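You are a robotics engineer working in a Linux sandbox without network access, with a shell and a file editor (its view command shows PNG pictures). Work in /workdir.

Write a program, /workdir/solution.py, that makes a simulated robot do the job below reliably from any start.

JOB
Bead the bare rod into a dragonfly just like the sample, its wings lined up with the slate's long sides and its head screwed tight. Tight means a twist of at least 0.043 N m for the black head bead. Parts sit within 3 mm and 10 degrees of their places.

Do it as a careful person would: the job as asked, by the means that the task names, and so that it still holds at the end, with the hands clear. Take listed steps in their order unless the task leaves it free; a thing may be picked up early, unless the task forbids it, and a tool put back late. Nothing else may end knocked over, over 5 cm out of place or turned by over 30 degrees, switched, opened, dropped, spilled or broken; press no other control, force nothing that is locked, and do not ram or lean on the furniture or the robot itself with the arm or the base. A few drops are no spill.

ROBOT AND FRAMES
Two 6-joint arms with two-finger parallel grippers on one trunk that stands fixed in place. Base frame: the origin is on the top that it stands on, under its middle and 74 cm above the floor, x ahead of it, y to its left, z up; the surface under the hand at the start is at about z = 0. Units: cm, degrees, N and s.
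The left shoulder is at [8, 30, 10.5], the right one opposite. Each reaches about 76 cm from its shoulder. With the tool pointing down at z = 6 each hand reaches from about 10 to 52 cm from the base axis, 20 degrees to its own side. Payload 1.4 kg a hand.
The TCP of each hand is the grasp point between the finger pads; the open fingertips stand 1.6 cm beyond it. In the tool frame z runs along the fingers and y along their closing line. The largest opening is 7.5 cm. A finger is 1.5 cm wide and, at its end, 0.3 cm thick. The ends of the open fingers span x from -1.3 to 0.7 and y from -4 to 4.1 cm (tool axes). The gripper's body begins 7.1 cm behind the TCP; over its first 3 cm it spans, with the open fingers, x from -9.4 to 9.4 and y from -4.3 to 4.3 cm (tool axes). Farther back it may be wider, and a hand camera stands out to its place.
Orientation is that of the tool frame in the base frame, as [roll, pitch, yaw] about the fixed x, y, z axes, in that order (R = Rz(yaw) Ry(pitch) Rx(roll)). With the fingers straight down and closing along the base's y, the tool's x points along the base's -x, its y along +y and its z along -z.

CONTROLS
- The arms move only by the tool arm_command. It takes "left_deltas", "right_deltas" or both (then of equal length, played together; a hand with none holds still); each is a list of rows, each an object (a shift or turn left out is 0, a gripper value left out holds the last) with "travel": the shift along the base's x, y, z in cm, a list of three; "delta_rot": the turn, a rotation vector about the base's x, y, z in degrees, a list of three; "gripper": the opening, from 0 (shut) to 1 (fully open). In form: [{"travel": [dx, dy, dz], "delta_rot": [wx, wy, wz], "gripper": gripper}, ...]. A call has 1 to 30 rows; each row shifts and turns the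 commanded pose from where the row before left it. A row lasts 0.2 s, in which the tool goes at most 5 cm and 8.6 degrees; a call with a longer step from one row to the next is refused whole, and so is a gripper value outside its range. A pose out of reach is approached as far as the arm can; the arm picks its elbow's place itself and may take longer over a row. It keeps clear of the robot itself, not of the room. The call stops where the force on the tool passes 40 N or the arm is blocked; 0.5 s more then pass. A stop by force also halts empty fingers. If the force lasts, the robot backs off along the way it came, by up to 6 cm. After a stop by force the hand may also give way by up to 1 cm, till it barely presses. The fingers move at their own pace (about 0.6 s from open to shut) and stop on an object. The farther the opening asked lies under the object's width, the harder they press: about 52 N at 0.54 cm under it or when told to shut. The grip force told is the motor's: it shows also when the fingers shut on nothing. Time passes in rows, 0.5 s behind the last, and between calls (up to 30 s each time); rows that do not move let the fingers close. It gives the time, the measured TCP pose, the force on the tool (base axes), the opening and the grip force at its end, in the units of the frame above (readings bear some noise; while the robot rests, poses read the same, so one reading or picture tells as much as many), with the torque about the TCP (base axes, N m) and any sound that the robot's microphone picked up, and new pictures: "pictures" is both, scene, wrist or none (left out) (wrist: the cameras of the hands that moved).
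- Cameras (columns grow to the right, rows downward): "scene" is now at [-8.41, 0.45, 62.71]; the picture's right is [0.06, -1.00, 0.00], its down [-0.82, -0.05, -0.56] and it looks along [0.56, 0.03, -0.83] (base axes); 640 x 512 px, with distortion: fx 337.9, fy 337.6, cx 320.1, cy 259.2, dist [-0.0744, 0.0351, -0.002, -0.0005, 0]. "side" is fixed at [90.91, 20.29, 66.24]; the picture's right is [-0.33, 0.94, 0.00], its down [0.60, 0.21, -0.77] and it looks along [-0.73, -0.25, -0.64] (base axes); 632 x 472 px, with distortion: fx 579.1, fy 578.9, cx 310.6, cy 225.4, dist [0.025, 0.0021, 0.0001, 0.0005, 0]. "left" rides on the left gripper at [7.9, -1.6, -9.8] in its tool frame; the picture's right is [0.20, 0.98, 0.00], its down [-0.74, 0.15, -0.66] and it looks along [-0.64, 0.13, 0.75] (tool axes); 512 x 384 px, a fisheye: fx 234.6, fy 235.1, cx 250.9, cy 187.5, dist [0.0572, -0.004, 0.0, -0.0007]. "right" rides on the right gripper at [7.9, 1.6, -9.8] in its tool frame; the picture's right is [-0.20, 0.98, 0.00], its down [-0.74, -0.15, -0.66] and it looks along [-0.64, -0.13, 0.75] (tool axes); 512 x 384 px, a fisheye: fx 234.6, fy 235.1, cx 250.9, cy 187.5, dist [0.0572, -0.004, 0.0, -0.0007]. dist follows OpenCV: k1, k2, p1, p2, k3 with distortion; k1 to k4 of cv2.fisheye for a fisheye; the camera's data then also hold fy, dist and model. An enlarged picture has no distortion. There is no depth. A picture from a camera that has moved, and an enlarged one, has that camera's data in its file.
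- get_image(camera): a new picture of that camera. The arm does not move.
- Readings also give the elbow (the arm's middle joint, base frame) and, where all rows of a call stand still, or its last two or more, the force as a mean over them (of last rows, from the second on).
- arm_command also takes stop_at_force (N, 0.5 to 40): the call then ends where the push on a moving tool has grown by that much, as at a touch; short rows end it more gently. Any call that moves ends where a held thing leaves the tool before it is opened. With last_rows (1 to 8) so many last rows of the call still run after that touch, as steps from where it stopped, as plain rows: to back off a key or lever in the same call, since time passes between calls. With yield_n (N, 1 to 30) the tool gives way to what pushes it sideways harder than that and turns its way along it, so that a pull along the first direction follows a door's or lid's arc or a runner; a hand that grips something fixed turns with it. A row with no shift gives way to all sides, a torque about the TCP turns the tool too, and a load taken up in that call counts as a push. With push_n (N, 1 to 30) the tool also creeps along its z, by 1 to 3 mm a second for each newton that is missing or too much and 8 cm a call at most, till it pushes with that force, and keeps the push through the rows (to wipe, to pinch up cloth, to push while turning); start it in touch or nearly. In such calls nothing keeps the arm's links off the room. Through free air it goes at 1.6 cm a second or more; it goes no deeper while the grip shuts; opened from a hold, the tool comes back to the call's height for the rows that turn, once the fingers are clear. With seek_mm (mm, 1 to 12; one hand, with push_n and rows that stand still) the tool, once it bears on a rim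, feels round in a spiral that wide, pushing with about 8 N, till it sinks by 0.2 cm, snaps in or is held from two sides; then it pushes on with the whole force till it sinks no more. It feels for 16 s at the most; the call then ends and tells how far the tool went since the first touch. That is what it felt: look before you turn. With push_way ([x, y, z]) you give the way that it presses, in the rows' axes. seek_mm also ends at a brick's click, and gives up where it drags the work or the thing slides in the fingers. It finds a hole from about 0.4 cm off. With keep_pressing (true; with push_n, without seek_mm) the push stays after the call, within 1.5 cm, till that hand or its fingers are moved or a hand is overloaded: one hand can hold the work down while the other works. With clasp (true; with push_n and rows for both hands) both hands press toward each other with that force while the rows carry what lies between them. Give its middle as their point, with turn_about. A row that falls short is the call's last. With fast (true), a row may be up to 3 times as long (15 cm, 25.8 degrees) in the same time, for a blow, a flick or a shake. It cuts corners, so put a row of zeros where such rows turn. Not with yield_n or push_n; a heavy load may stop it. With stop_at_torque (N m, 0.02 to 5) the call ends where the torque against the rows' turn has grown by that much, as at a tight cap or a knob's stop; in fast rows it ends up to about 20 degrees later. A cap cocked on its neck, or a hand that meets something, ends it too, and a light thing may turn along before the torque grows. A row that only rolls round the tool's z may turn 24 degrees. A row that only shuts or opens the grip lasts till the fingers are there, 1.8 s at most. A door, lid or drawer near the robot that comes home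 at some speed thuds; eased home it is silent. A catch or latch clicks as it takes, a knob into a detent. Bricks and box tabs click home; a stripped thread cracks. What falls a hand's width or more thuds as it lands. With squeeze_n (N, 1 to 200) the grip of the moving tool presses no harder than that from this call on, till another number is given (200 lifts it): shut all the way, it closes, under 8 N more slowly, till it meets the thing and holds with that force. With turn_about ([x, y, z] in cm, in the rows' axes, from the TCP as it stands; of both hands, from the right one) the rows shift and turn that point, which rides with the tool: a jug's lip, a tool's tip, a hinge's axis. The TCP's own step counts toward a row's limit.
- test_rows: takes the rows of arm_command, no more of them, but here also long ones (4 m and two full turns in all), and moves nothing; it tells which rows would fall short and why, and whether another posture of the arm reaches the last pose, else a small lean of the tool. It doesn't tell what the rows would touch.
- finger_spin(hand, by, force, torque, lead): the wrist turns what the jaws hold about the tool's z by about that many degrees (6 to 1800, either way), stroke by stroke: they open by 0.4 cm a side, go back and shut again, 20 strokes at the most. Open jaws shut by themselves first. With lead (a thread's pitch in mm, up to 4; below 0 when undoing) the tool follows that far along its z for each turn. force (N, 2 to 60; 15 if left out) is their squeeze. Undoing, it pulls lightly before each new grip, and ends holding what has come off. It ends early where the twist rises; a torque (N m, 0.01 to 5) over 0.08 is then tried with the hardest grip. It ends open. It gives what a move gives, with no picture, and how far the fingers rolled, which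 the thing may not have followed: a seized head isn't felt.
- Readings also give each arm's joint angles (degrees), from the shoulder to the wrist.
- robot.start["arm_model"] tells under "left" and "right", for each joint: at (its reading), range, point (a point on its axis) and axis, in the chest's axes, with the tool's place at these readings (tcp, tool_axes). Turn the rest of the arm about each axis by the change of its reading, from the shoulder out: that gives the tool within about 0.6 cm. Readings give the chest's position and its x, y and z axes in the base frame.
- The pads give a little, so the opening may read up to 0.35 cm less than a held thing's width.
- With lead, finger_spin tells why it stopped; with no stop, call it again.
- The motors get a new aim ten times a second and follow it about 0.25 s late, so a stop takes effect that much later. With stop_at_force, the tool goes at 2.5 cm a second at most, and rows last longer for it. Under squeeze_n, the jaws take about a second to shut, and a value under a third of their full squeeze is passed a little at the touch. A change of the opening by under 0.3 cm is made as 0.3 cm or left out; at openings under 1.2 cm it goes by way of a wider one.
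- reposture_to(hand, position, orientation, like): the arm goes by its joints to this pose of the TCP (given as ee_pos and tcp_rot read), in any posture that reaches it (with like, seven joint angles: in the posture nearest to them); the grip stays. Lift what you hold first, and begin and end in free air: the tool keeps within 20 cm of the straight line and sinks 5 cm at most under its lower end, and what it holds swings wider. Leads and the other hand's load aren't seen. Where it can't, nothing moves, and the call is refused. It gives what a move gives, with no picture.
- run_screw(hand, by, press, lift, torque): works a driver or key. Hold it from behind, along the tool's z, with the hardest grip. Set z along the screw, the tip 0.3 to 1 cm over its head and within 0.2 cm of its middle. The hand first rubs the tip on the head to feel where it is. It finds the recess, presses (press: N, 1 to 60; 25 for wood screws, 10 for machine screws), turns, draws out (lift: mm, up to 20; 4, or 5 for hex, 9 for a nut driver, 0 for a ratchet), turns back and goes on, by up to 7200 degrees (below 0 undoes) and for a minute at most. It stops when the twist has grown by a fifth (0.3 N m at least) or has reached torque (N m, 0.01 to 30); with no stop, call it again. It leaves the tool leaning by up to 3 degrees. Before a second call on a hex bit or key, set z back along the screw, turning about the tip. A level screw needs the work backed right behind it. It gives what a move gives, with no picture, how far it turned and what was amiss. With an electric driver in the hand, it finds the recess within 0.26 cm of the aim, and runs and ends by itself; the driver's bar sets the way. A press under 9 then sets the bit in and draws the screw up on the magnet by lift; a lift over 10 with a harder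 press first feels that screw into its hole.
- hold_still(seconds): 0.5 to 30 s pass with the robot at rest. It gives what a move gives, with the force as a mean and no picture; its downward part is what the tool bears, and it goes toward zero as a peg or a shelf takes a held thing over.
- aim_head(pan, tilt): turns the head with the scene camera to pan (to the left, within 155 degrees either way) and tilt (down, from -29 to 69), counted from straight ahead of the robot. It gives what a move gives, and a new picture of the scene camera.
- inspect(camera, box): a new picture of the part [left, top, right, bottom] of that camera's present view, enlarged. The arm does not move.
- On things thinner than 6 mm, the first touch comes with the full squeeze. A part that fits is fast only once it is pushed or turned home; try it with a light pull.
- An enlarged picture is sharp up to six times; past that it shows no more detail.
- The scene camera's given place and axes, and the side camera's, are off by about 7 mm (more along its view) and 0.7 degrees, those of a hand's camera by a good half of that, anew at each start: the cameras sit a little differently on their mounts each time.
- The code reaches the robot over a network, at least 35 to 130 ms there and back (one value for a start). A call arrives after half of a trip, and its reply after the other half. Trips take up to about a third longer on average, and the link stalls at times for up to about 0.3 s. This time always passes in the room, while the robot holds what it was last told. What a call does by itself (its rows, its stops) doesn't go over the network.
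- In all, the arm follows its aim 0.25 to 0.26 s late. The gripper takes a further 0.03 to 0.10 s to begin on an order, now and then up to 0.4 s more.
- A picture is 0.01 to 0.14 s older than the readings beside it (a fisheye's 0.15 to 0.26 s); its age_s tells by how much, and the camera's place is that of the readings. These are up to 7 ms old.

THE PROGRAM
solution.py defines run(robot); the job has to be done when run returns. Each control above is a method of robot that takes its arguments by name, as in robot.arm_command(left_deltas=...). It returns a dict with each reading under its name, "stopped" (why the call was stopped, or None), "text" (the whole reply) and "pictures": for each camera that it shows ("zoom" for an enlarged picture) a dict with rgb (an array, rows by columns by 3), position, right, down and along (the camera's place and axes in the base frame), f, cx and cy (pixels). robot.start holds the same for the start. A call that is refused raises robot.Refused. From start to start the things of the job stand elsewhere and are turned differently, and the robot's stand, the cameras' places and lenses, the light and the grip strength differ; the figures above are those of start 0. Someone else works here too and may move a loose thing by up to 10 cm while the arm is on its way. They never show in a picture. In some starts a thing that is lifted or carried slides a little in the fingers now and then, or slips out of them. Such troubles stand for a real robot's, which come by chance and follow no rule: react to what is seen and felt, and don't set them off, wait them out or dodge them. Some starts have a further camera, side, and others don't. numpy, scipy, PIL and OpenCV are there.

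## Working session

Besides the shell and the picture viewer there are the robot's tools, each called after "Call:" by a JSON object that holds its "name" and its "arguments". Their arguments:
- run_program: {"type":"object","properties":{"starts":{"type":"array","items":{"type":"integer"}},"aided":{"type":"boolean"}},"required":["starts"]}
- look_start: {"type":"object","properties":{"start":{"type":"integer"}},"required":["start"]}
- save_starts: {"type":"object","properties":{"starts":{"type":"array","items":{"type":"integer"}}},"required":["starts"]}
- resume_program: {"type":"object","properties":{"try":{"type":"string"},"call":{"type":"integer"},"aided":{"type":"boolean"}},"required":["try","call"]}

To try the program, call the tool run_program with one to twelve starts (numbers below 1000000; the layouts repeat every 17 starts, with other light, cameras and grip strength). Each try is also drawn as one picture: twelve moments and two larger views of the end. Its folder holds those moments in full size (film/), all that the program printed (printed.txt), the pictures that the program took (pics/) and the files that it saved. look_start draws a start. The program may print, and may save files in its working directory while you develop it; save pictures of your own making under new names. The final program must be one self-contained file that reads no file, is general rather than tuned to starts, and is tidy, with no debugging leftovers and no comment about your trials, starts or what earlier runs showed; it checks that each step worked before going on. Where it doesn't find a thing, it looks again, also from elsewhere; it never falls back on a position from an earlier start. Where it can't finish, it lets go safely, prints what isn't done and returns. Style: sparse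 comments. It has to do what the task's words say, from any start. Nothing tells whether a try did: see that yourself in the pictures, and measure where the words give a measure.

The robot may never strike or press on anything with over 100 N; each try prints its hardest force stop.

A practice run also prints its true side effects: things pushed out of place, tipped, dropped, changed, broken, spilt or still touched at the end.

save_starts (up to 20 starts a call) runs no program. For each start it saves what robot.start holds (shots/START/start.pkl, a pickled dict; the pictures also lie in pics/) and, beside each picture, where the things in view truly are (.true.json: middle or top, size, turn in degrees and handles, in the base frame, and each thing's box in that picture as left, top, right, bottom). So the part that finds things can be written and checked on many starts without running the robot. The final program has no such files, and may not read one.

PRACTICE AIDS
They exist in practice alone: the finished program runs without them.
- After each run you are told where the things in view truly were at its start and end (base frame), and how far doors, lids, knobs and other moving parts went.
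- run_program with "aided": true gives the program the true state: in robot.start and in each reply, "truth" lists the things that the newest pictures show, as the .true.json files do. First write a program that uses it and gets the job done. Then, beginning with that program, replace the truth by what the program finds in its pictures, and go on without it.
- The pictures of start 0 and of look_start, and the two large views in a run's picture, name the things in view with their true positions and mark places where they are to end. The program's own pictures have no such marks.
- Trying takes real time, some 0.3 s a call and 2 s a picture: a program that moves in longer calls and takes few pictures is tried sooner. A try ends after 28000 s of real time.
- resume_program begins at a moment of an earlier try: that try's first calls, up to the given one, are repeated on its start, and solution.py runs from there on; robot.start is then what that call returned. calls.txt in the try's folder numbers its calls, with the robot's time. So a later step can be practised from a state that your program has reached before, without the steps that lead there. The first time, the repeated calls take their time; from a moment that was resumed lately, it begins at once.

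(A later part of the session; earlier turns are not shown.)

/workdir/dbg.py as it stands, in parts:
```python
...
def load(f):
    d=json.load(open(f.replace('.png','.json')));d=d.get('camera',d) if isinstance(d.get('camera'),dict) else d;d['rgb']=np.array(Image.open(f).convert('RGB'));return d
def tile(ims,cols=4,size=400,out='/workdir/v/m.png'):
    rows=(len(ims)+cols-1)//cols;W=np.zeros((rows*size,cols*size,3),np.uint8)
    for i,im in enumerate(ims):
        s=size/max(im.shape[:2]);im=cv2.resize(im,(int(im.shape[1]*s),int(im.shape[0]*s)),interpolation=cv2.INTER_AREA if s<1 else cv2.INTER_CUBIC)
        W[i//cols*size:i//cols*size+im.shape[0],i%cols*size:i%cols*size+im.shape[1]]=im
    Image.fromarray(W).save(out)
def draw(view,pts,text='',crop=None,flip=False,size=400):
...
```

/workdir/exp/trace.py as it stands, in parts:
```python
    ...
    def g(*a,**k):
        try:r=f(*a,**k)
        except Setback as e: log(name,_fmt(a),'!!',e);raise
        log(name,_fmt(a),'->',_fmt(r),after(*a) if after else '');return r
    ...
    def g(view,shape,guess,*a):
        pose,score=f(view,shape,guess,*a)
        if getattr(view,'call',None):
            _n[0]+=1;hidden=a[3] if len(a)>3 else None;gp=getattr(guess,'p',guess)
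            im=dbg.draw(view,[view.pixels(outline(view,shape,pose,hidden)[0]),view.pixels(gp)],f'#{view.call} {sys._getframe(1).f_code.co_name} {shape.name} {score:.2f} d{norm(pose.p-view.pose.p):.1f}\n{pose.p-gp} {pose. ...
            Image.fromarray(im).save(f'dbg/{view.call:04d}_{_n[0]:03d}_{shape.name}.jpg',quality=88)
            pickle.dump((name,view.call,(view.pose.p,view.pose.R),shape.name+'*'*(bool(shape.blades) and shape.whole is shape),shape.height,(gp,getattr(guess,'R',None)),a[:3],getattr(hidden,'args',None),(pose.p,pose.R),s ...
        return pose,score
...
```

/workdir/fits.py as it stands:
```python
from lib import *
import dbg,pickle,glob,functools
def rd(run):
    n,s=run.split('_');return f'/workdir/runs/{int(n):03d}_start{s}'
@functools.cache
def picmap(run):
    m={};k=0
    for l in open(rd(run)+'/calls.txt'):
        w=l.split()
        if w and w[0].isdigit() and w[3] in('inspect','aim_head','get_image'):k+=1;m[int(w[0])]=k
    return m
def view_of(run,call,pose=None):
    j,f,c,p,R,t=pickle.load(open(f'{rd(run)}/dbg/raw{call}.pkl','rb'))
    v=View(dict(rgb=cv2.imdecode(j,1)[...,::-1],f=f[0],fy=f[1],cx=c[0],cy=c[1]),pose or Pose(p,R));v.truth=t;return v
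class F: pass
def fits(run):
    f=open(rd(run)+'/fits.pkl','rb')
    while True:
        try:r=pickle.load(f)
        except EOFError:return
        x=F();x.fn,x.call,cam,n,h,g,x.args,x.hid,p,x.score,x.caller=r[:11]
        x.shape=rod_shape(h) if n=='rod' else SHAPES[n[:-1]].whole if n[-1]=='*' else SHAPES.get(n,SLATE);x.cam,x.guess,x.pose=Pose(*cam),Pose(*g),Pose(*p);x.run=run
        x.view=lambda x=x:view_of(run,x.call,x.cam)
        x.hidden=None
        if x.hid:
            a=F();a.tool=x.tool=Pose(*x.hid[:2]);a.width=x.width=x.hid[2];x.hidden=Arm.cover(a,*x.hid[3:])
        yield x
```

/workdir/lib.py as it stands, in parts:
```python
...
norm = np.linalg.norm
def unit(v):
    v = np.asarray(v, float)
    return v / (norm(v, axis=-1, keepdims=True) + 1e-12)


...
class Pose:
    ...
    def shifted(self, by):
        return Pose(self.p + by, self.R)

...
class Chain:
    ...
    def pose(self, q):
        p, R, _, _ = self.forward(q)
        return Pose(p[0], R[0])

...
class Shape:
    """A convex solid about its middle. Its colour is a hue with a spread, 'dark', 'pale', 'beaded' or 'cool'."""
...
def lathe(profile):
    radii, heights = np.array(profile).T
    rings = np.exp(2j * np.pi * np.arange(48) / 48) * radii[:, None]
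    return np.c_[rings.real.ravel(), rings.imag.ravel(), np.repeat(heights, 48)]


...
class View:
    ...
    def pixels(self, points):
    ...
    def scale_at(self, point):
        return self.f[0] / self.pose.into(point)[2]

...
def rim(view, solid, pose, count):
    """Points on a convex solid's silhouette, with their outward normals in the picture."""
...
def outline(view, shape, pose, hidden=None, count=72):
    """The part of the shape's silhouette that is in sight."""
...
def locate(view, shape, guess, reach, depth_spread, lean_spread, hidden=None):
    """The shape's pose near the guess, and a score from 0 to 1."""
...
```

```bash
cd /workdir; ls shots | sort -n | tr '\n' ' '; python - <<'E'
import pickle,json,glob,numpy as np
for n in sorted(map(int,__import__('os').listdir('shots')),key=lambda n:(n%17,n)):
    T={}
    for f in glob.glob(f'shots/{n}/pics/*.true.json'):
        j=json.load(open(f));j=j if isinstance(j,list) else j.get('things',j)
        for t in j:T[t['name'],tuple(t.get('centre',[0,0,0]))]=t
    o=[]
    for (nm,c),t in T.items():
        r=min(np.hypot(c[0]-6,c[1]-30),np.hypot(c[0]-6,c[1]+30))
        if r>59 and ('bead' in nm or 'wing' in nm) and 'red' not in nm and 'yellow' not in nm:o.append(f"{nm} {c} r{r:.1f} t{t['tilt']}")
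        if 'board' in nm or 'mat' in nm:b=(c,t['yaw'])
    if o:print(n%17,n,o,b)
E
```

```text
0 1 2 3 4 5 6 7 8 9 10 11 12 13 14 15 16 1 1 ['gold spacer bead (64.8, 5.1, 1.5) r63.9 t0'] ((39.1, 6.0, 1.5), 0.0)
2 2 ['gold spacer bead (71.3, 4.5, 0.5) r70.1 t180'] ((37.5, 6.5, 1.5), 0.0)
3 3 ['gold spacer bead (65.4, 3.2, 1.5) r65.2 t0'] ((37.5, 6.5, 1.5), 0.0)
4 4 ['purple bead (61.8, 5.0, 1.8) r61.1 t0', 'green bead (63.1, 0.1, 1.7) r64.5 t0'] ((42.2, 5.5, 1.5), 2.0)
5 5 ['green bead (65.5, -6.0, 1.7) r64.2 t0', 'pink wing pair (64.8, -22.6, 1.7) r59.3 t7'] ((42.5, -6.5, 1.5), 180.0)
6 6 ['gold spacer bead (63.0, -10.8, 0.5) r60.1 t180', 'black head bead (74.9, 2.5, 1.0) r74.2 t0'] ((42.5, 6.5, 1.5), 0.0)
7 7 ['black head bead (66.6, 7.6, 2.0) r64.6 t0'] ((37.6, 6.3, 1.5), -1.0)
10 10 ['green bead (67.6, 8.0, 1.7) r65.4 t0'] ((37.5, 6.5, 1.5), 0.0)
11 11 ['purple bead (62.1, 8.0, 1.8) r60.3 t0', 'black head bead (64.2, -10.1, 1.0) r61.5 t90'] ((43.1, 5.9, 1.5), 2.0)
13 13 ['green bead (62.1, 2.7, 1.7) r62.4 t0'] ((38.6, 5.5, 1.5), 0.0)
14 14 ['green bead (67.8, 4.1, 1.7) r67.0 t0', 'gold spacer bead (64.4, 8.8, 1.5) r62.1 t0'] ((37.5, 6.5, 1.5), 0.0)
15 15 ['gold spacer bead (66.3, 4.6, 1.5) r65.4 t0'] ((37.5, 6.5, 1.5), 0.0)
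16 16 ['gold spacer bead (69.1, -1.7, 1.5) r69.2 t0'] ((40.0, 7.1, 1.5), -3.0)
```

```bash
cd /workdir; cat > an10.py <<'E'
from fits import *
import collections
D=collections.defaultdict(list)
for s in (35,36,37,39,41,43,44,45,47,48,50):
    for x in fits(f'28_{s}'):
        if x.call>680:continue
        d=x.pose.p-x.guess.p;si=unit(x.guess.p-x.cam.p);ac=unit(np.cross(si,Z));up=np.cross(ac,si)
        k=x.caller,x.shape.name if x.shape.name in('rod','white','pink','head') else 'bead','near' if norm(x.guess.p-x.cam.p)<19 else 'far'
        if x.call<30:k=k+('first',)
        D[k].append((d@ac,d@up,d@si,x.score))
for k in sorted(D):
    a=np.array(D[k])
    if len(a)>4:print(k,len(a),'mean',a.mean(0).round(2),'p90',np.percentile(abs(a[:,:3]),90,0).round(2),'max',abs(a[:,:3]).max(0).round(2),'s5',np.percentile(a[:,3],5).round(2))
E
python an10.py; for s in 35 39 41 43 44 45 48; do grep " stroke 12 " runs/028_start$s/log.txt | head -1 | sed 's/.*TRUE//' ; done; grep -h " comb " runs/028_start*/log.txt | cut -c1-80
```

```text
('examine', 'bead', 'near') 238 mean [ 0.    0.05 -0.03  0.8 ] p90 [0.38 0.35 0.37] max [2.73 2.37 1.21] s5 0.52
('examine', 'head', 'near') 33 mean [0.15 0.28 0.29 0.64] p90 [1.19 1.1  1.01] max [2.71 3.39 1.45] s5 0.29
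('examine', 'pink', 'near') 28 mean [-0.08 -0.08  0.12  0.6 ] p90 [0.43 0.51 0.64] max [0.9  0.77 2.19] s5 0.36
('examine', 'white', 'near') 28 mean [ 0.06 -0.1   0.07  0.48] p90 [0.54 0.76 1.18] max [1.02 1.68 1.75] s5 0.33
('find_head', 'head', 'near') 156 mean [-0.02 -0.01  0.01  0.78] p90 [0.08 0.07 0.11] max [0.51 0.18 0.27] s5 0.69
('find_tip', 'bead', 'far') 38 mean [ 0.02 -0.15  0.21  0.69] p90 [0.27 0.25 0.51] max [0.7  0.39 0.68] s5 0.54
('find_tip', 'bead', 'near') 38 mean [0.02 0.03 0.16 0.56] p90 [0.25 0.19 0.39] max [0.4  0.34 0.47] s5 0.37
('find_tip', 'rod', 'far') 102 mean [ 0.01 -0.02  0.02  0.82] p90 [0.19 0.3  0.05] max [0.52 0.63 0.06] s5 0.76
('find_tip', 'rod', 'far', 'first') 22 mean [ 0.46 -0.17  0.02  0.8 ] p90 [1.22 1.37 0.04] max [2.22 2.48 0.06] s5 0.72
('find_tip', 'rod', 'near') 102 mean [0.   0.02 0.1  0.82] p90 [0.22 0.27 0.15] max [0.51 1.56 0.21] s5 0.74
('get_acquainted', 'bead', 'far', 'first') 44 mean [ 0.37  0.07  0.93 -0.01] p90 [1.49 1.18 3.02] max [2.73 2.14 4.  ] s5 -0.15
('hold_slate', 'bead', 'near') 7 mean [-0.24 -0.03  0.27  0.57] p90 [0.38 0.1  0.38] max [0.45 0.14 0.38] s5 0.57
('look', 'bead', 'near') 310 mean [ 0.02 -0.01  0.11  0.44] p90 [0.17 0.35 0.36] max [0.7  1.11 0.81] s5 0.27
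('look', 'head', 'near') 23 mean [ 0.01 -0.01  0.02  0.75] p90 [0.11 0.04 0.1 ] max [0.15 0.07 0.16] s5 0.65
('look', 'pink', 'near') 34 mean [ 0.08 -0.12  0.08  0.38] p90 [0.36 0.53 0.29] max [0.66 0.69 0.51] s5 0.13
('look', 'white', 'near') 43 mean [ 0.04  0.07 -0.05  0.37] p90 [0.76 0.35 0.58] max [0.87 0.83 0.81] s5 0.28
('look_at_load', 'bead', 'near') 204 mean [ 0.   -0.01 -0.01  0.55] p90 [0.09 0.05 0.06] max [0.24 1.03 0.14] s5 0.37
('look_at_load', 'head', 'near') 24 mean [ 0.01 -0.01  0.02  0.69] p90 [0.03 0.05 0.1 ] max [0.12 0.14 0.22] s5 0.54
('look_at_load', 'pink', 'near') 20 mean [-0.02  0.01 -0.    0.38] p90 [0.08 0.19 0.04] max [0.32 0.2  0.07] s5 0.23
('look_at_load', 'white', 'near') 28 mean [0.01 0.03 0.01 0.3 ] p90 [0.38 0.25 0.09] max [0.89 0.46 0.16] s5 0.14
('measure_gap', 'rod', 'far') 334 mean [-0.01 -0.    0.05  0.79] p90 [0.03 0.12 0.08] max [0.52 0.45 0.13] s5 0.73
('measure_gap', 'rod', 'near') 334 mean [0.   0.02 0.1  0.74] p90 [0.13 0.16 0.23] max [0.54 0.75 0.31] s5 0.6
('read_stack', 'head', 'far', 'first') 21 mean [-0.21  0.03  0.    0.55] p90 [1.17 0.78 0.01] max [1.62 0.94 0.01] s5 0.16
('see_load', 'bead', 'far') 356 mean [-0.01  0.02 -0.01  0.71] p90 [0.26 0.17 0.02] max [1.11 1.26 0.04] s5 0.6
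('see_load', 'bead', 'near') 251 mean [ 0.    0.   -0.02  0.57] p90 [0.07 0.02 0.04] max [0.19 0.33 0.09] s5 0.38
('see_load', 'head', 'far') 30 mean [0.03 0.04 0.   0.65] p90 [0.2  0.18 0.05] max [0.66 0.4  0.06] s5 0.49
('see_load', 'head', 'near') 21 mean [ 0.   -0.   -0.    0.68] p90 [0.01 0.02 0.03] max [0.02 0.03 0.05] s5 0.6
('see_load', 'pink', 'far') 27 mean [-0.11 -0.06  0.86  0.59] p90 [0.75 0.29 1.27] max [1.03 1.27 1.38] s5 0.53
('see_load', 'pink', 'near') 18 mean [ 0.03 -0.02  0.    0.45] p90 [0.13 0.09 0.05] max [0.31 0.37 0.09] s5 0.3
('see_load', 'white', 'far') 66 mean [ 0.01  0.02 -0.64  0.48] p90 [0.22 0.11 2.13] max [0.42 0.28 2.28] s5 0.36
('see_load', 'white', 'near') 44 mean [-0.05 -0.03 -0.01  0.3 ] p90 [0.22 0.33 0.1 ] max [0.48 0.4  0.18] s5 0.12
('shows_threaded', 'bead', 'far') 99 mean [ 0.04 -0.   -0.11  0.71] p90 [0.21 0.19 0.36] max [0.66 0.89 0.54] s5 0.0
('shows_threaded', 'head', 'far') 7 mean [-0.01  0.34 -0.11  0.89] p90 [0.07 0.4  0.5 ] max [0.1  0.4  0.79] s5 0.85
('shows_threaded', 'pink', 'far') 9 mean [ 0.01 -0.07  0.42  0.61] p90 [0.1  0.12 0.54] max [0.11 0.14 0.72] s5 0.59
('shows_threaded', 'white', 'far') 17 mean [ 0.02 -0.17 -0.11  0.25] p90 [0.26 1.   0.45] max [0.39 1.29 0.65] s5 0.04
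 slate [39.1, 5.1, 9.5] y-1.0 t0 | pink [39.1, 5.0, 12.4] y-1.0 t0 | white [39.1, 5.0, 16.2] y0.0 t0 | black [39.1, 5.1, 18.4] y85.0 t0
 slate [42.5, -5.5, 9.5] y180.0 t0 | pink [42.5, -5.5, 12.4] y2.0 t0 | white [42.5, -5.5, 16.2] y179.0 t0 | black [42.5, -5.5, 18.4] y116.0 t0
 slate [36.1, 6.5, 9.5] y8.0 t0 | pink [36.1, 6.5, 12.4] y4.0 t0 | white [36.1, 6.5, 16.2] y7.0 t0 | black [36.1, 6.5, 18.4] y-162.0 t0
 slate [37.5, 5.7, 9.5] y-3.0 t0 | pink [37.5, 5.6, 12.4] y-179.0 t0 | white [37.5, 5.6, 16.2] y-4.0 t0 | black [37.5, 5.7, 18.4] y129.0 t0
 slate [37.5, 5.6, 9.5] y-1.0 t0 | pink [37.5, 5.7, 12.4] y-2.0 t0 | white [37.5, 5.7, 16.2] y-2.0 t0 | black [37.5, 5.6, 18.4] y-92.0 t0
 slate [43.2, 4.9, 9.5] y1.0 t0 | pink [43.2, 5.0, 12.4] y-179.0 t0 | white [43.2, 4.9, 16.2] y1.0 t0 | black [43.2, 4.9, 18.4] y-136.0 t0
 slate [37.5, 5.5, 9.5] y0.0 t0 | pink [37.5, 5.5, 12.4] y0.0 t0 | white [37.5, 5.5, 16.2] y-2.0 t0 | black [37.5, 5.5, 18.4] y98.0 t0
925#556 comb  pink -5.00 0 -> None 
537#313 comb  pink -5.00 0 -> None 
698#390 comb  white -12.00 0 -> None 
864#501 comb  white -5.00 0 -> None 
832#490 comb  white -12.00 0 -> None 
801#483 comb  white 5.00 0 -> None 
```

```bash
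cd /workdir; cat dbg.py; cat > t30.py <<'E'
from fits import *
import sys
POST2=Shape('post',lathe([(0.7,-0.6),(0.7,0.6)]),(27,12))
def screened(view,solids,pose,origin,margin):
    rims=[rim(view,s,pose,48) for s in solids]
    def hidden(offsets):
        px=view.pixels(origin+offsets)
        return np.any([(px@n.T-np.sum(view.pixels(sp)*n,1)).max(1)<margin*view.scale_at(pose.p) for sp,n in rims],0)
    return hidden
ims=[]
for run in sys.argv[2:]:
    ex=None;k=0
    for x in fits(run):
        if x.shape.name!=sys.argv[1]:continue
        if x.caller=='examine':ex=x;k=0
        if x.caller=='look':
            k+=1
            if k==1:g=x.guess
            if k not in(1,2):continue
            v=x.view();foot=g.shifted(-1.2*Z)
            h=screened(v,(x.shape,*x.shape.blades),g,foot.p,0.08)
            p,s=locate(v,POST2,foot,0.8,0.3,1,h)
            px=v.pixels(p.p-0.2*Z).astype(int).clip(0,v.size-1)
            print(run,x.call,(p.p-foot.p).round(2),round(s,2),(x.pose.p-g.p).round(2),round(x.score,2),v.hsv[px[1],px[0]].round(2))
            ims.append(dbg.draw(v,[v.pixels(outline(v,POST2,p,h)[0]),v.pixels(outline(v,x.shape.whole,Pose(p.p+1.2*Z,g.R))[0])],f'{run} {x.call} {s:.2f}',flip=v.pose.R[2,1]>0,size=400))
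dbg.tile(ims[:20],5,310)
E
rm -f v/m.png; python t30.py white 28_{35,37,39,41,43,44,45,47,48}
```

```text
import json,numpy as np,cv2
from PIL import Image
np.set_printoptions(precision=2,suppress=True,linewidth=170)
def load(f):
    d=json.load(open(f.replace('.png','.json')));d=d.get('camera',d) if isinstance(d.get('camera'),dict) else d;d['rgb']=np.array(Image.open(f).convert('RGB'));return d
def tile(ims,cols=4,size=400,out='/workdir/v/m.png'):
    rows=(len(ims)+cols-1)//cols;W=np.zeros((rows*size,cols*size,3),np.uint8)
    for i,im in enumerate(ims):
        s=size/max(im.shape[:2]);im=cv2.resize(im,(int(im.shape[1]*s),int(im.shape[0]*s)),interpolation=cv2.INTER_AREA if s<1 else cv2.INTER_CUBIC)
        W[i//cols*size:i//cols*size+im.shape[0],i%cols*size:i%cols*size+im.shape[1]]=im
    Image.fromarray(W).save(out)
def draw(view,pts,text='',crop=None,flip=False,size=400):
    im=(view.rgb*255).astype(np.uint8);pts=[np.atleast_2d(p) for p in pts]
    if crop:
        c=np.vstack(pts);m=(c.max(0)+c.min(0))/2;half=max(np.ptp(c,axis=0).max()/2*crop,20)
    else: m=view.size/2;half=view.size.max()/2
    s=size/2/half*(-1 if flip else 1);M=np.float32([[s,0,size/2-s*m[0]],[0,s,size/2-s*m[1]]])
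    im=cv2.warpAffine(im,M,(size,size),flags=cv2.INTER_CUBIC)
    for P,col in zip(pts,[(0,255,0),(255,0,0),(0,255,255),(255,0,255),(255,255,0)]*20):
        for p in P: cv2.circle(im,tuple(int(v) for v in np.clip(((p-m)*s+size/2)*16,-1e6,1e6)),16,col,-1,cv2.LINE_AA,4)
    for i,l in enumerate(text.split('\n')):
        cv2.putText(im,l,(2,12+14*i),0,.42,(0,0,0),3);cv2.putText(im,l,(2,12+14*i),0,.42,(255,255,255))
    return im
28_35 390 [ 0.01  0.   -0.37] 0.46 [ 0.03 -0.02 -0.22] 0.43 [31.71  0.51  0.2 ]
28_35 393 [ 0.02 -0.01 -0.35] 0.43 [ 0.12 -0.03 -0.21] 0.41 [31.36  0.5   0.18]
28_35 519 [0.4  0.04 0.82] 0.03 [ 0.1   0.02 -0.15] 0.47 [34.62  0.21  0.39]
28_35 521 [0.19 0.02 0.47] 0.04 [ 0.14 -0.01 -0.17] 0.42 [37.65  0.35  0.15]
28_37 365 [-0.08  0.1  -0.19] 0.46 [ 0.09  0.07 -0.08] 0.38 [29.97  0.49  0.35]
28_37 369 [-0.08  0.13 -0.25] 0.55 [ 0.28 -0.63  0.74] 0.4 [29.79  0.49  0.34]
28_37 417 [-0.11  0.09 -0.26] 0.55 [ 0.05  0.05 -0.13] 0.35 [30.71  0.51  0.35]
28_37 419 [-0.09  0.05 -0.26] 0.52 [0.21 0.94 0.12] 0.37 [30.64  0.51  0.32]
28_37 508 [-0.09 -0.21 -0.27] 0.01 [-0.13 -0.11  0.28] 0.37 [31.65  0.16  0.63]
28_37 510 [ 0.16 -0.04  0.13] 0.02 [-0.1   0.16  0.52] 0.34 [34.72  0.13  0.55]
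28_39 341 [-0.06 -0.16 -0.13] 0.4 [ 0.21 -0.18 -0.1 ] 0.37 [29.42  0.52  0.3 ]
28_39 343 [-0.06 -0.22 -0.12] 0.39 [ 0.25 -0.24 -0.1 ] 0.39 [30.18  0.51  0.35]
28_41 345 [ 0.11  0.03 -0.22] 0.62 [-0.04  0.    0.02] 0.4 [30.01  0.45  0.18]
28_41 349 [ 0.15  0.13 -0.28] 0.65 [ 0.1   0.1  -0.07] 0.36 [35.95  0.46  0.2 ]
28_43 459 [ 0.11  0.14 -0.27] 0.33 [ 0.01  0.11 -0.03] 0.35 [27.08  0.49  0.2 ]
28_43 461 [-0.16  0.11 -0.11] 0.29 [ 0.06  0.09 -0.03] 0.36 [29.17  0.49  0.19]
28_44 398 [ 0.19  0.02 -0.2 ] 0.54 [ 0.   -0.04  0.03] 0.43 [29.85  0.48  0.25]
28_44 400 [ 0.13  0.06 -0.3 ] 0.57 [-0.15 -0.06 -0.06] 0.39 [28.89  0.45  0.23]
28_44 452 [-0.01 -0.26  0.01] 0.02 [ 0.09  0.05 -0.14] 0.53 [32.5   0.31  0.33]
28_44 454 [0.17 0.01 0.37] 0.05 [ 0.12 -0.02 -0.19] 0.45 [37.29  0.22  0.14]
28_45 438 [-0.08 -0.05 -0.19] 0.51 [ 0.08 -0.02 -0.11] 0.43 [31.36  0.43  0.23]
28_45 441 [-0.1  -0.04 -0.23] 0.49 [ 0.15 -0.01 -0.17] 0.4 [35.76  0.43  0.23]
28_47 382 [ 0.01 -0.   -0.31] 0.41 [-0.75 -0.21  0.22] 0.35 [30.14  0.47  0.2 ]
28_47 384 [-0.   -0.04 -0.29] 0.4 [-1.28 -0.42  0.49] 0.38 [29.14  0.44  0.24]
28_48 399 [-0.07  0.01 -0.2 ] 0.43 [ 0.01 -0.01 -0.11] 0.41 [27.99  0.45  0.25]
28_48 402 [-0.07  0.07 -0.19] 0.42 [ 0.09  0.09 -0.15] 0.38 [28.2   0.45  0.22]
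```

View /workdir/v/m.png

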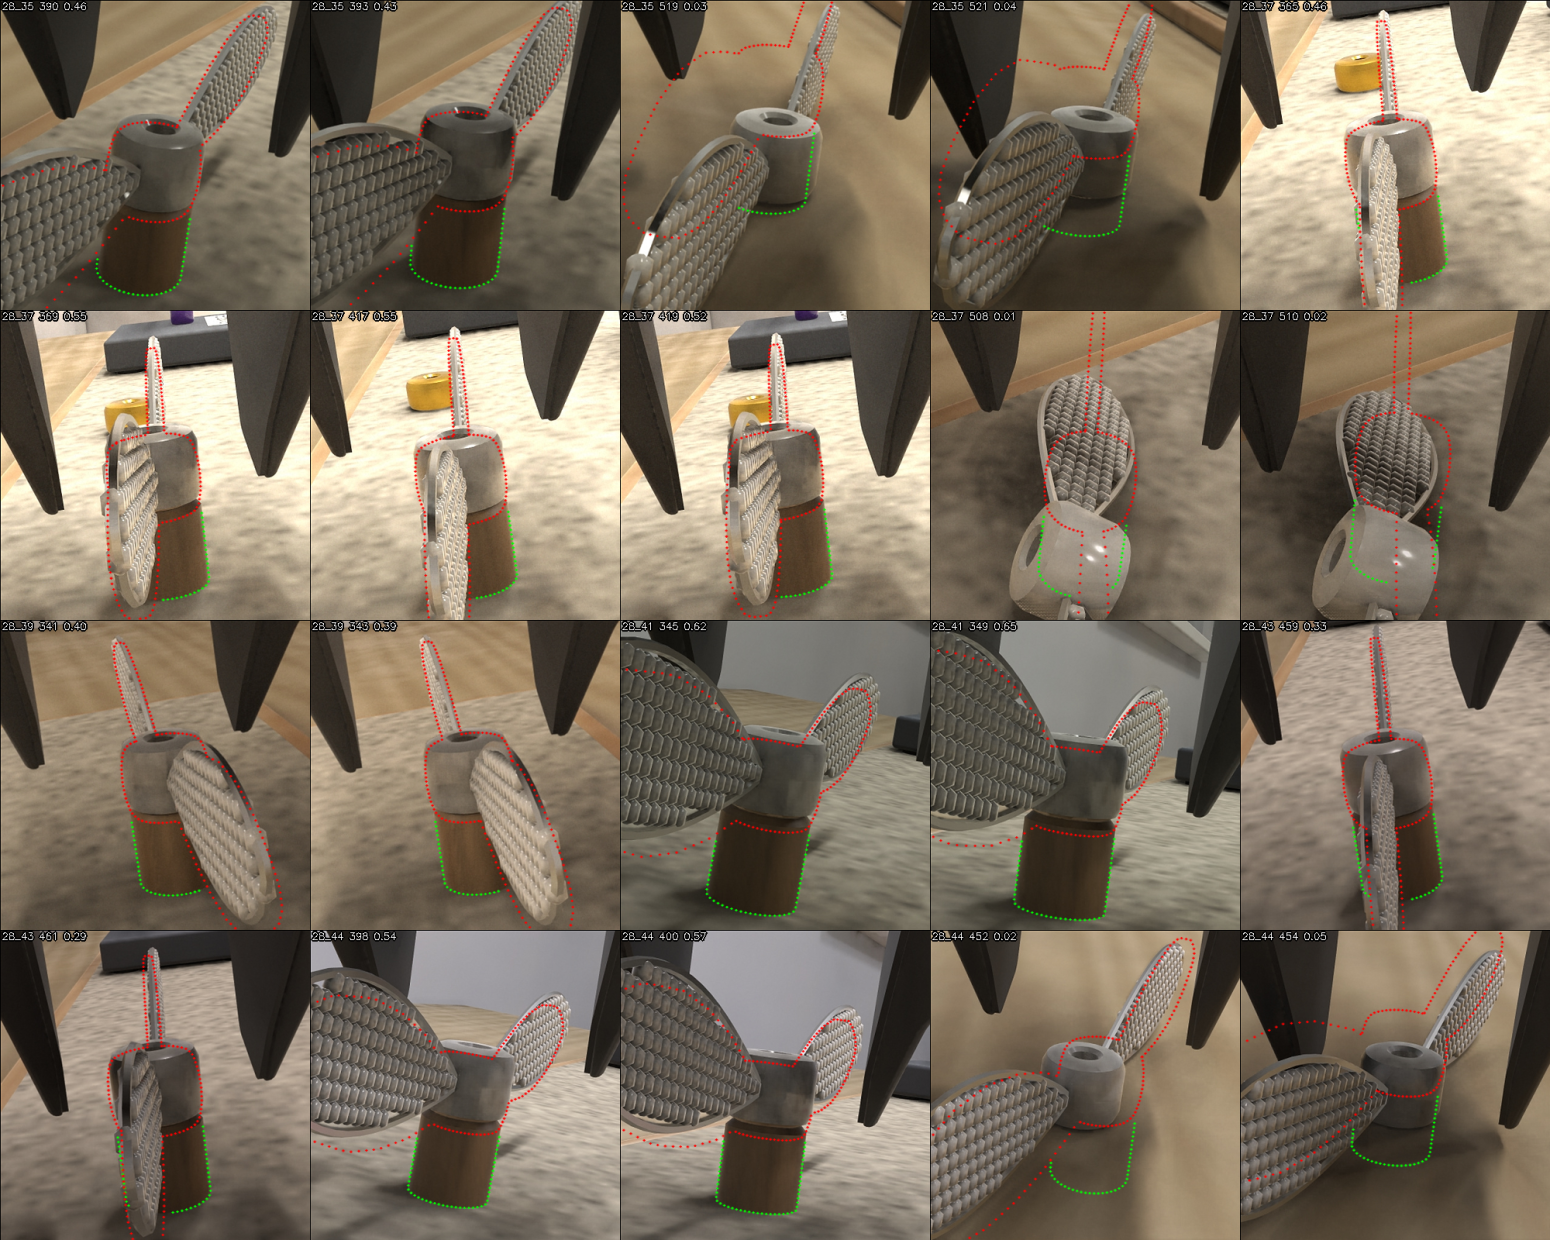

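```bash
cd /workdir; sed -i 's/(0.7,-0.6),(0.7,0.6)/(0.7,-0.69),(0.7,0.69)/;s/1\.2\*Z/1.29*Z/g' t30.py; rm -f v/m.png; python t30.py pink 28_{35,36,37,39,41,43,44,45} | head -24; grep "pink" runs/028_start36/log.txt | grep -v "survey\|shows_thr" | cut -c1-220 | head -8;  awk -F'[ #]' '$2>=410 && $2<=432' runs/028_start36/moves.txt | cut -c1-170
```

```text
28_35 322 [ 0.21  0.01 -0.12] 0.5 [ 0.07  0.02 -0.04] 0.48 [356.26   0.37   0.32]
28_35 325 [ 0.25  0.03 -0.15] 0.49 [ 0.21  0.05 -0.12] 0.32 [2.29 0.35 0.31]
28_36 418 [-0.24  0.48 -0.43] 0.05 [-0.06 -0.17 -0.02] 0.51 [32.74  0.17  0.25]
28_36 420 [-0.1   0.53 -0.11] 0.05 [ 0.19 -0.1  -0.15] 0.38 [35.43  0.18  0.37]
28_36 443 [ 0.32 -0.35  0.35] 0.01 [ 0.21 -0.62 -0.52] 0.18 [334.45   0.49   0.34]
28_36 446 [ 0.11 -0.21  0.05] 0.01 [-0.14 -0.54 -0.63] 0.17 [339.74   0.47   0.25]
28_36 468 [-0.06 -0.12 -0.22] 0.0 [ 0.02 -0.21 -0.31] 0.13 [333.09   0.48   0.32]
28_36 471 [-0.02 -0.12 -0.16] 0.0 [ 0.02 -0.22 -0.62] 0.13 [338.5    0.45   0.33]
28_36 494 [-0.1   0.47  0.2 ] 0.02 [ 0.18 -0.57 -0.6 ] 0.17 [33.95  0.19  0.46]
28_36 498 [ 0.27 -0.41  0.32] 0.01 [ 0.   -0.46 -0.52] 0.07 [343.25   0.39   0.27]
28_37 277 [ 0.14 -0.67 -0.22] 0.2 [ 0.39  0.14 -0.07] 0.41 [33.26  0.27  0.41]
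28_37 279 [ 0.1  -0.69 -0.37] 0.22 [ 0.36  0.09 -0.09] 0.43 [31.11  0.26  0.4 ]
28_39 273 [-0.29  0.07 -0.48] 0.03 [ 0.04 -0.18 -0.05] 0.44 [31.48  0.39  0.38]
28_39 276 [-0.13  0.14 -0.12] 0.02 [ 0.07 -0.23 -0.04] 0.38 [30.82  0.4   0.35]
28_41 282 [ 0.05  0.23 -0.25] 0.06 [ 0.13  0.03 -0.03] 0.33 [26.32  0.44  0.2 ]
28_41 284 [ 0.08 -0.04  0.23] 0.03 [ 0.03 -0.02 -0.18] 0.29 [32.1   0.24  0.24]
28_43 298 [-0.2  -0.87 -0.15] 0.19 [-0.21  0.01  0.13] 0.61 [28.48  0.3   0.25]
28_43 301 [-0.15 -0.84 -0.11] 0.18 [-0.16  0.04  0.11] 0.5 [28.94  0.29  0.25]
28_43 321 [-0.3   0.53 -0.52] 0.15 [ 0.14 -0.01 -0.1 ] 0.48 [29.3   0.35  0.29]
28_43 324 [-0.31  0.52 -0.61] 0.15 [ 0.25 -0.01 -0.19] 0.37 [30.    0.32  0.25]
28_44 322 [ 0.28 -0.01 -0.26] 0.4 [ 0.01 -0.   -0.15] 0.59 [348.77   0.23   0.51]
28_44 325 [ 0.33  0.02 -0.21] 0.38 [ 0.09  0.03 -0.1 ] 0.46 [348.67   0.28   0.37]
28_45 362 [ 0.02 -0.03 -0.05] 0.09 [ 0.16  0.16 -0.06] 0.39 [34.98  0.32  0.45]
28_45 364 [0.23 0.2  0.85] 0.07 [ 0.45  0.54 -0.23] 0.33 [342.75   0.44   0.23]
724#413 choose_grasp  pink[38.51 13.85  2.84]z[ 0. -0.  1.]x10s1.27 0 -> G(1.7 l pink az0 t40 sl0 w3.2) 
729#416 examine L pink[38.51 13.85  2.84]z[ 0. -0.  1.]x10s1.27 -> [38.39 14.01  2.44]z[ 0.02 -0.01  1.  ]x11 TRUE pink [38.3, 13.8, 2.2] y10.0 t0
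734#420 close_in L pink [38.39 14.01  2.44]z[-0.  0.  1.]x11 [-0.63 -0.01  1.3 ]z[ 0.64  0.01 -0.77]x-179 -> [38.57 13.91  2.29]z[-0.  0.  1.]x11 corner [38.19 14.05  1.96] miss [-0.06  0.04 -0.1 ] err [-0.6 -0.1  1.   0
751#438 choose_grasp  pink[37.62 12.69  2.83]z[ 0. -0.  1.]x15s0.62 0.50 -> G(1.9 l pink az5 t40 sl0 w3.2) 
761#441 examine L pink[37.62 12.69  2.83]z[ 0. -0.  1.]x15s0.62 -> [37.89 13.55  2.79]z[-0.06  0.02  1.  ]x25 TRUE pink [38.0, 13.3, 1.6] y15.0 t66
767#446 close_in L pink [37.89 13.55  2.79]z[ 0. -0.  1.]x25 [-0.61 -0.17  1.3 ]z[ 0.62  0.17 -0.77]x-165 -> [37.89 13.55  2.79]z[ 0. -0.  1.]x25 corner [37.91 13.65  2.57] miss [0.16 0.14 0.15] err [-0.6 -0.1  1.   0.7 
774#449 look_at_load L !! the pink wings is not in the fingers
774#449 add_part  0.50 !! the pink wings is not in the fingers
722#411 l let_go/grip/_play q [40.5  6.4 84.5 54.7 97.7 11.6] q-aim [ 0.1 -0.2  0.1  0.1 -0.1  0. ] c [37.71  5.74 17.47] w 3.29 f [1. 0. 0.] dm [-0.01  0.   -0.01]
724#412 l glide/follow/_play q [40.4  8.9 73.8 63.3 97.6 11.5] q-aim [-0.1  0.2  0.1  0.1 -0.1 -0.1] c [37.71  5.84 20.7 ] w 3.29 f [ 1. -1.  0.] dm [-0.01  0.04 -0.02]
729#414 l travel/follow/_play q [ 34.9  -5.9 124.7  24.3 111.4  28.1] q-aim [ 0.2 -0.8  0.1 -0.  -0.1 -0.3] c [37.6  14.13  6.34] w 3.29 f [-1. -2.  1.] dm [-0.01  0.05 -
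732#417 l glide/follow/_play q [ 34.5  -1.7 129.   15.4 111.5  28.2] q-aim [ 0.1  0.6 -0.3  0.2  0.1 -0. ] c [38.4  13.88  3.06] w 3.29 f [ 2. -1. -1.] dm [-0.    0.02 -0
734#419 l _sink/sink/_play q [ 34.4   0.1 129.   15.3 111.4  28.2] q-aim [-0.1  0.   0.  -0.1 -0.1  0. ] c [38.19 14.05  1.96] w 3.29 f [ 0. -0.  0.] dm [-0.05  0.04 -0.0
736#421 l pick/grip/_play q [ 34.4   0.1 129.   15.3 111.4  28.2] q-aim [-0.1  0.   0.  -0.1 -0.1  0. ] c [38.19 14.01  1.98] w 1.4 f [-1. -0. -1.] dm [-0.05  0.01 -0.05]
738#422 l glide/follow/_play q [ 34.4  -1.8 127.4  19.2 111.4  28.1] q-aim [-0.  -0.4  0.6  0.1 -0.  -0.1] c [37.93 14.23  3.38] w 1.4 f [-1.  1.  1.] dm [0.02 0.   0.03]
741#423 l glide/follow/_play q [ 34.5  -4.9 125.3  24.4 111.5  28.2] q-aim [0. 0. 0. 0. 0. 0.] c [37.39 14.58  5.44] w 0.0 f [ 0. -1. -1.] dm [0.02 0.03 0.02]
746#424 r travel/follow/_play q [-10.1 -50.5 114.2  67.3  89.8  -1.8] q-aim [ 0.3 -0.4 -0.4 -0.   0.1  0.9] c [ 22.74 -33.01  23.22] w 7.5 f [-0. -2.  0.] dm [-0.   -0.01
750#425 l travel/follow/_play q [-13.7 -52.2 113.2  67.3  86.8  -2.3] q-aim [ 0.2 -0.4  0.1  0.1  0.1  0. ] c [22.68 33.07 22.9 ] w 0.0 f [-1.  0. -1.] dm [0.01 0.   0.02
```

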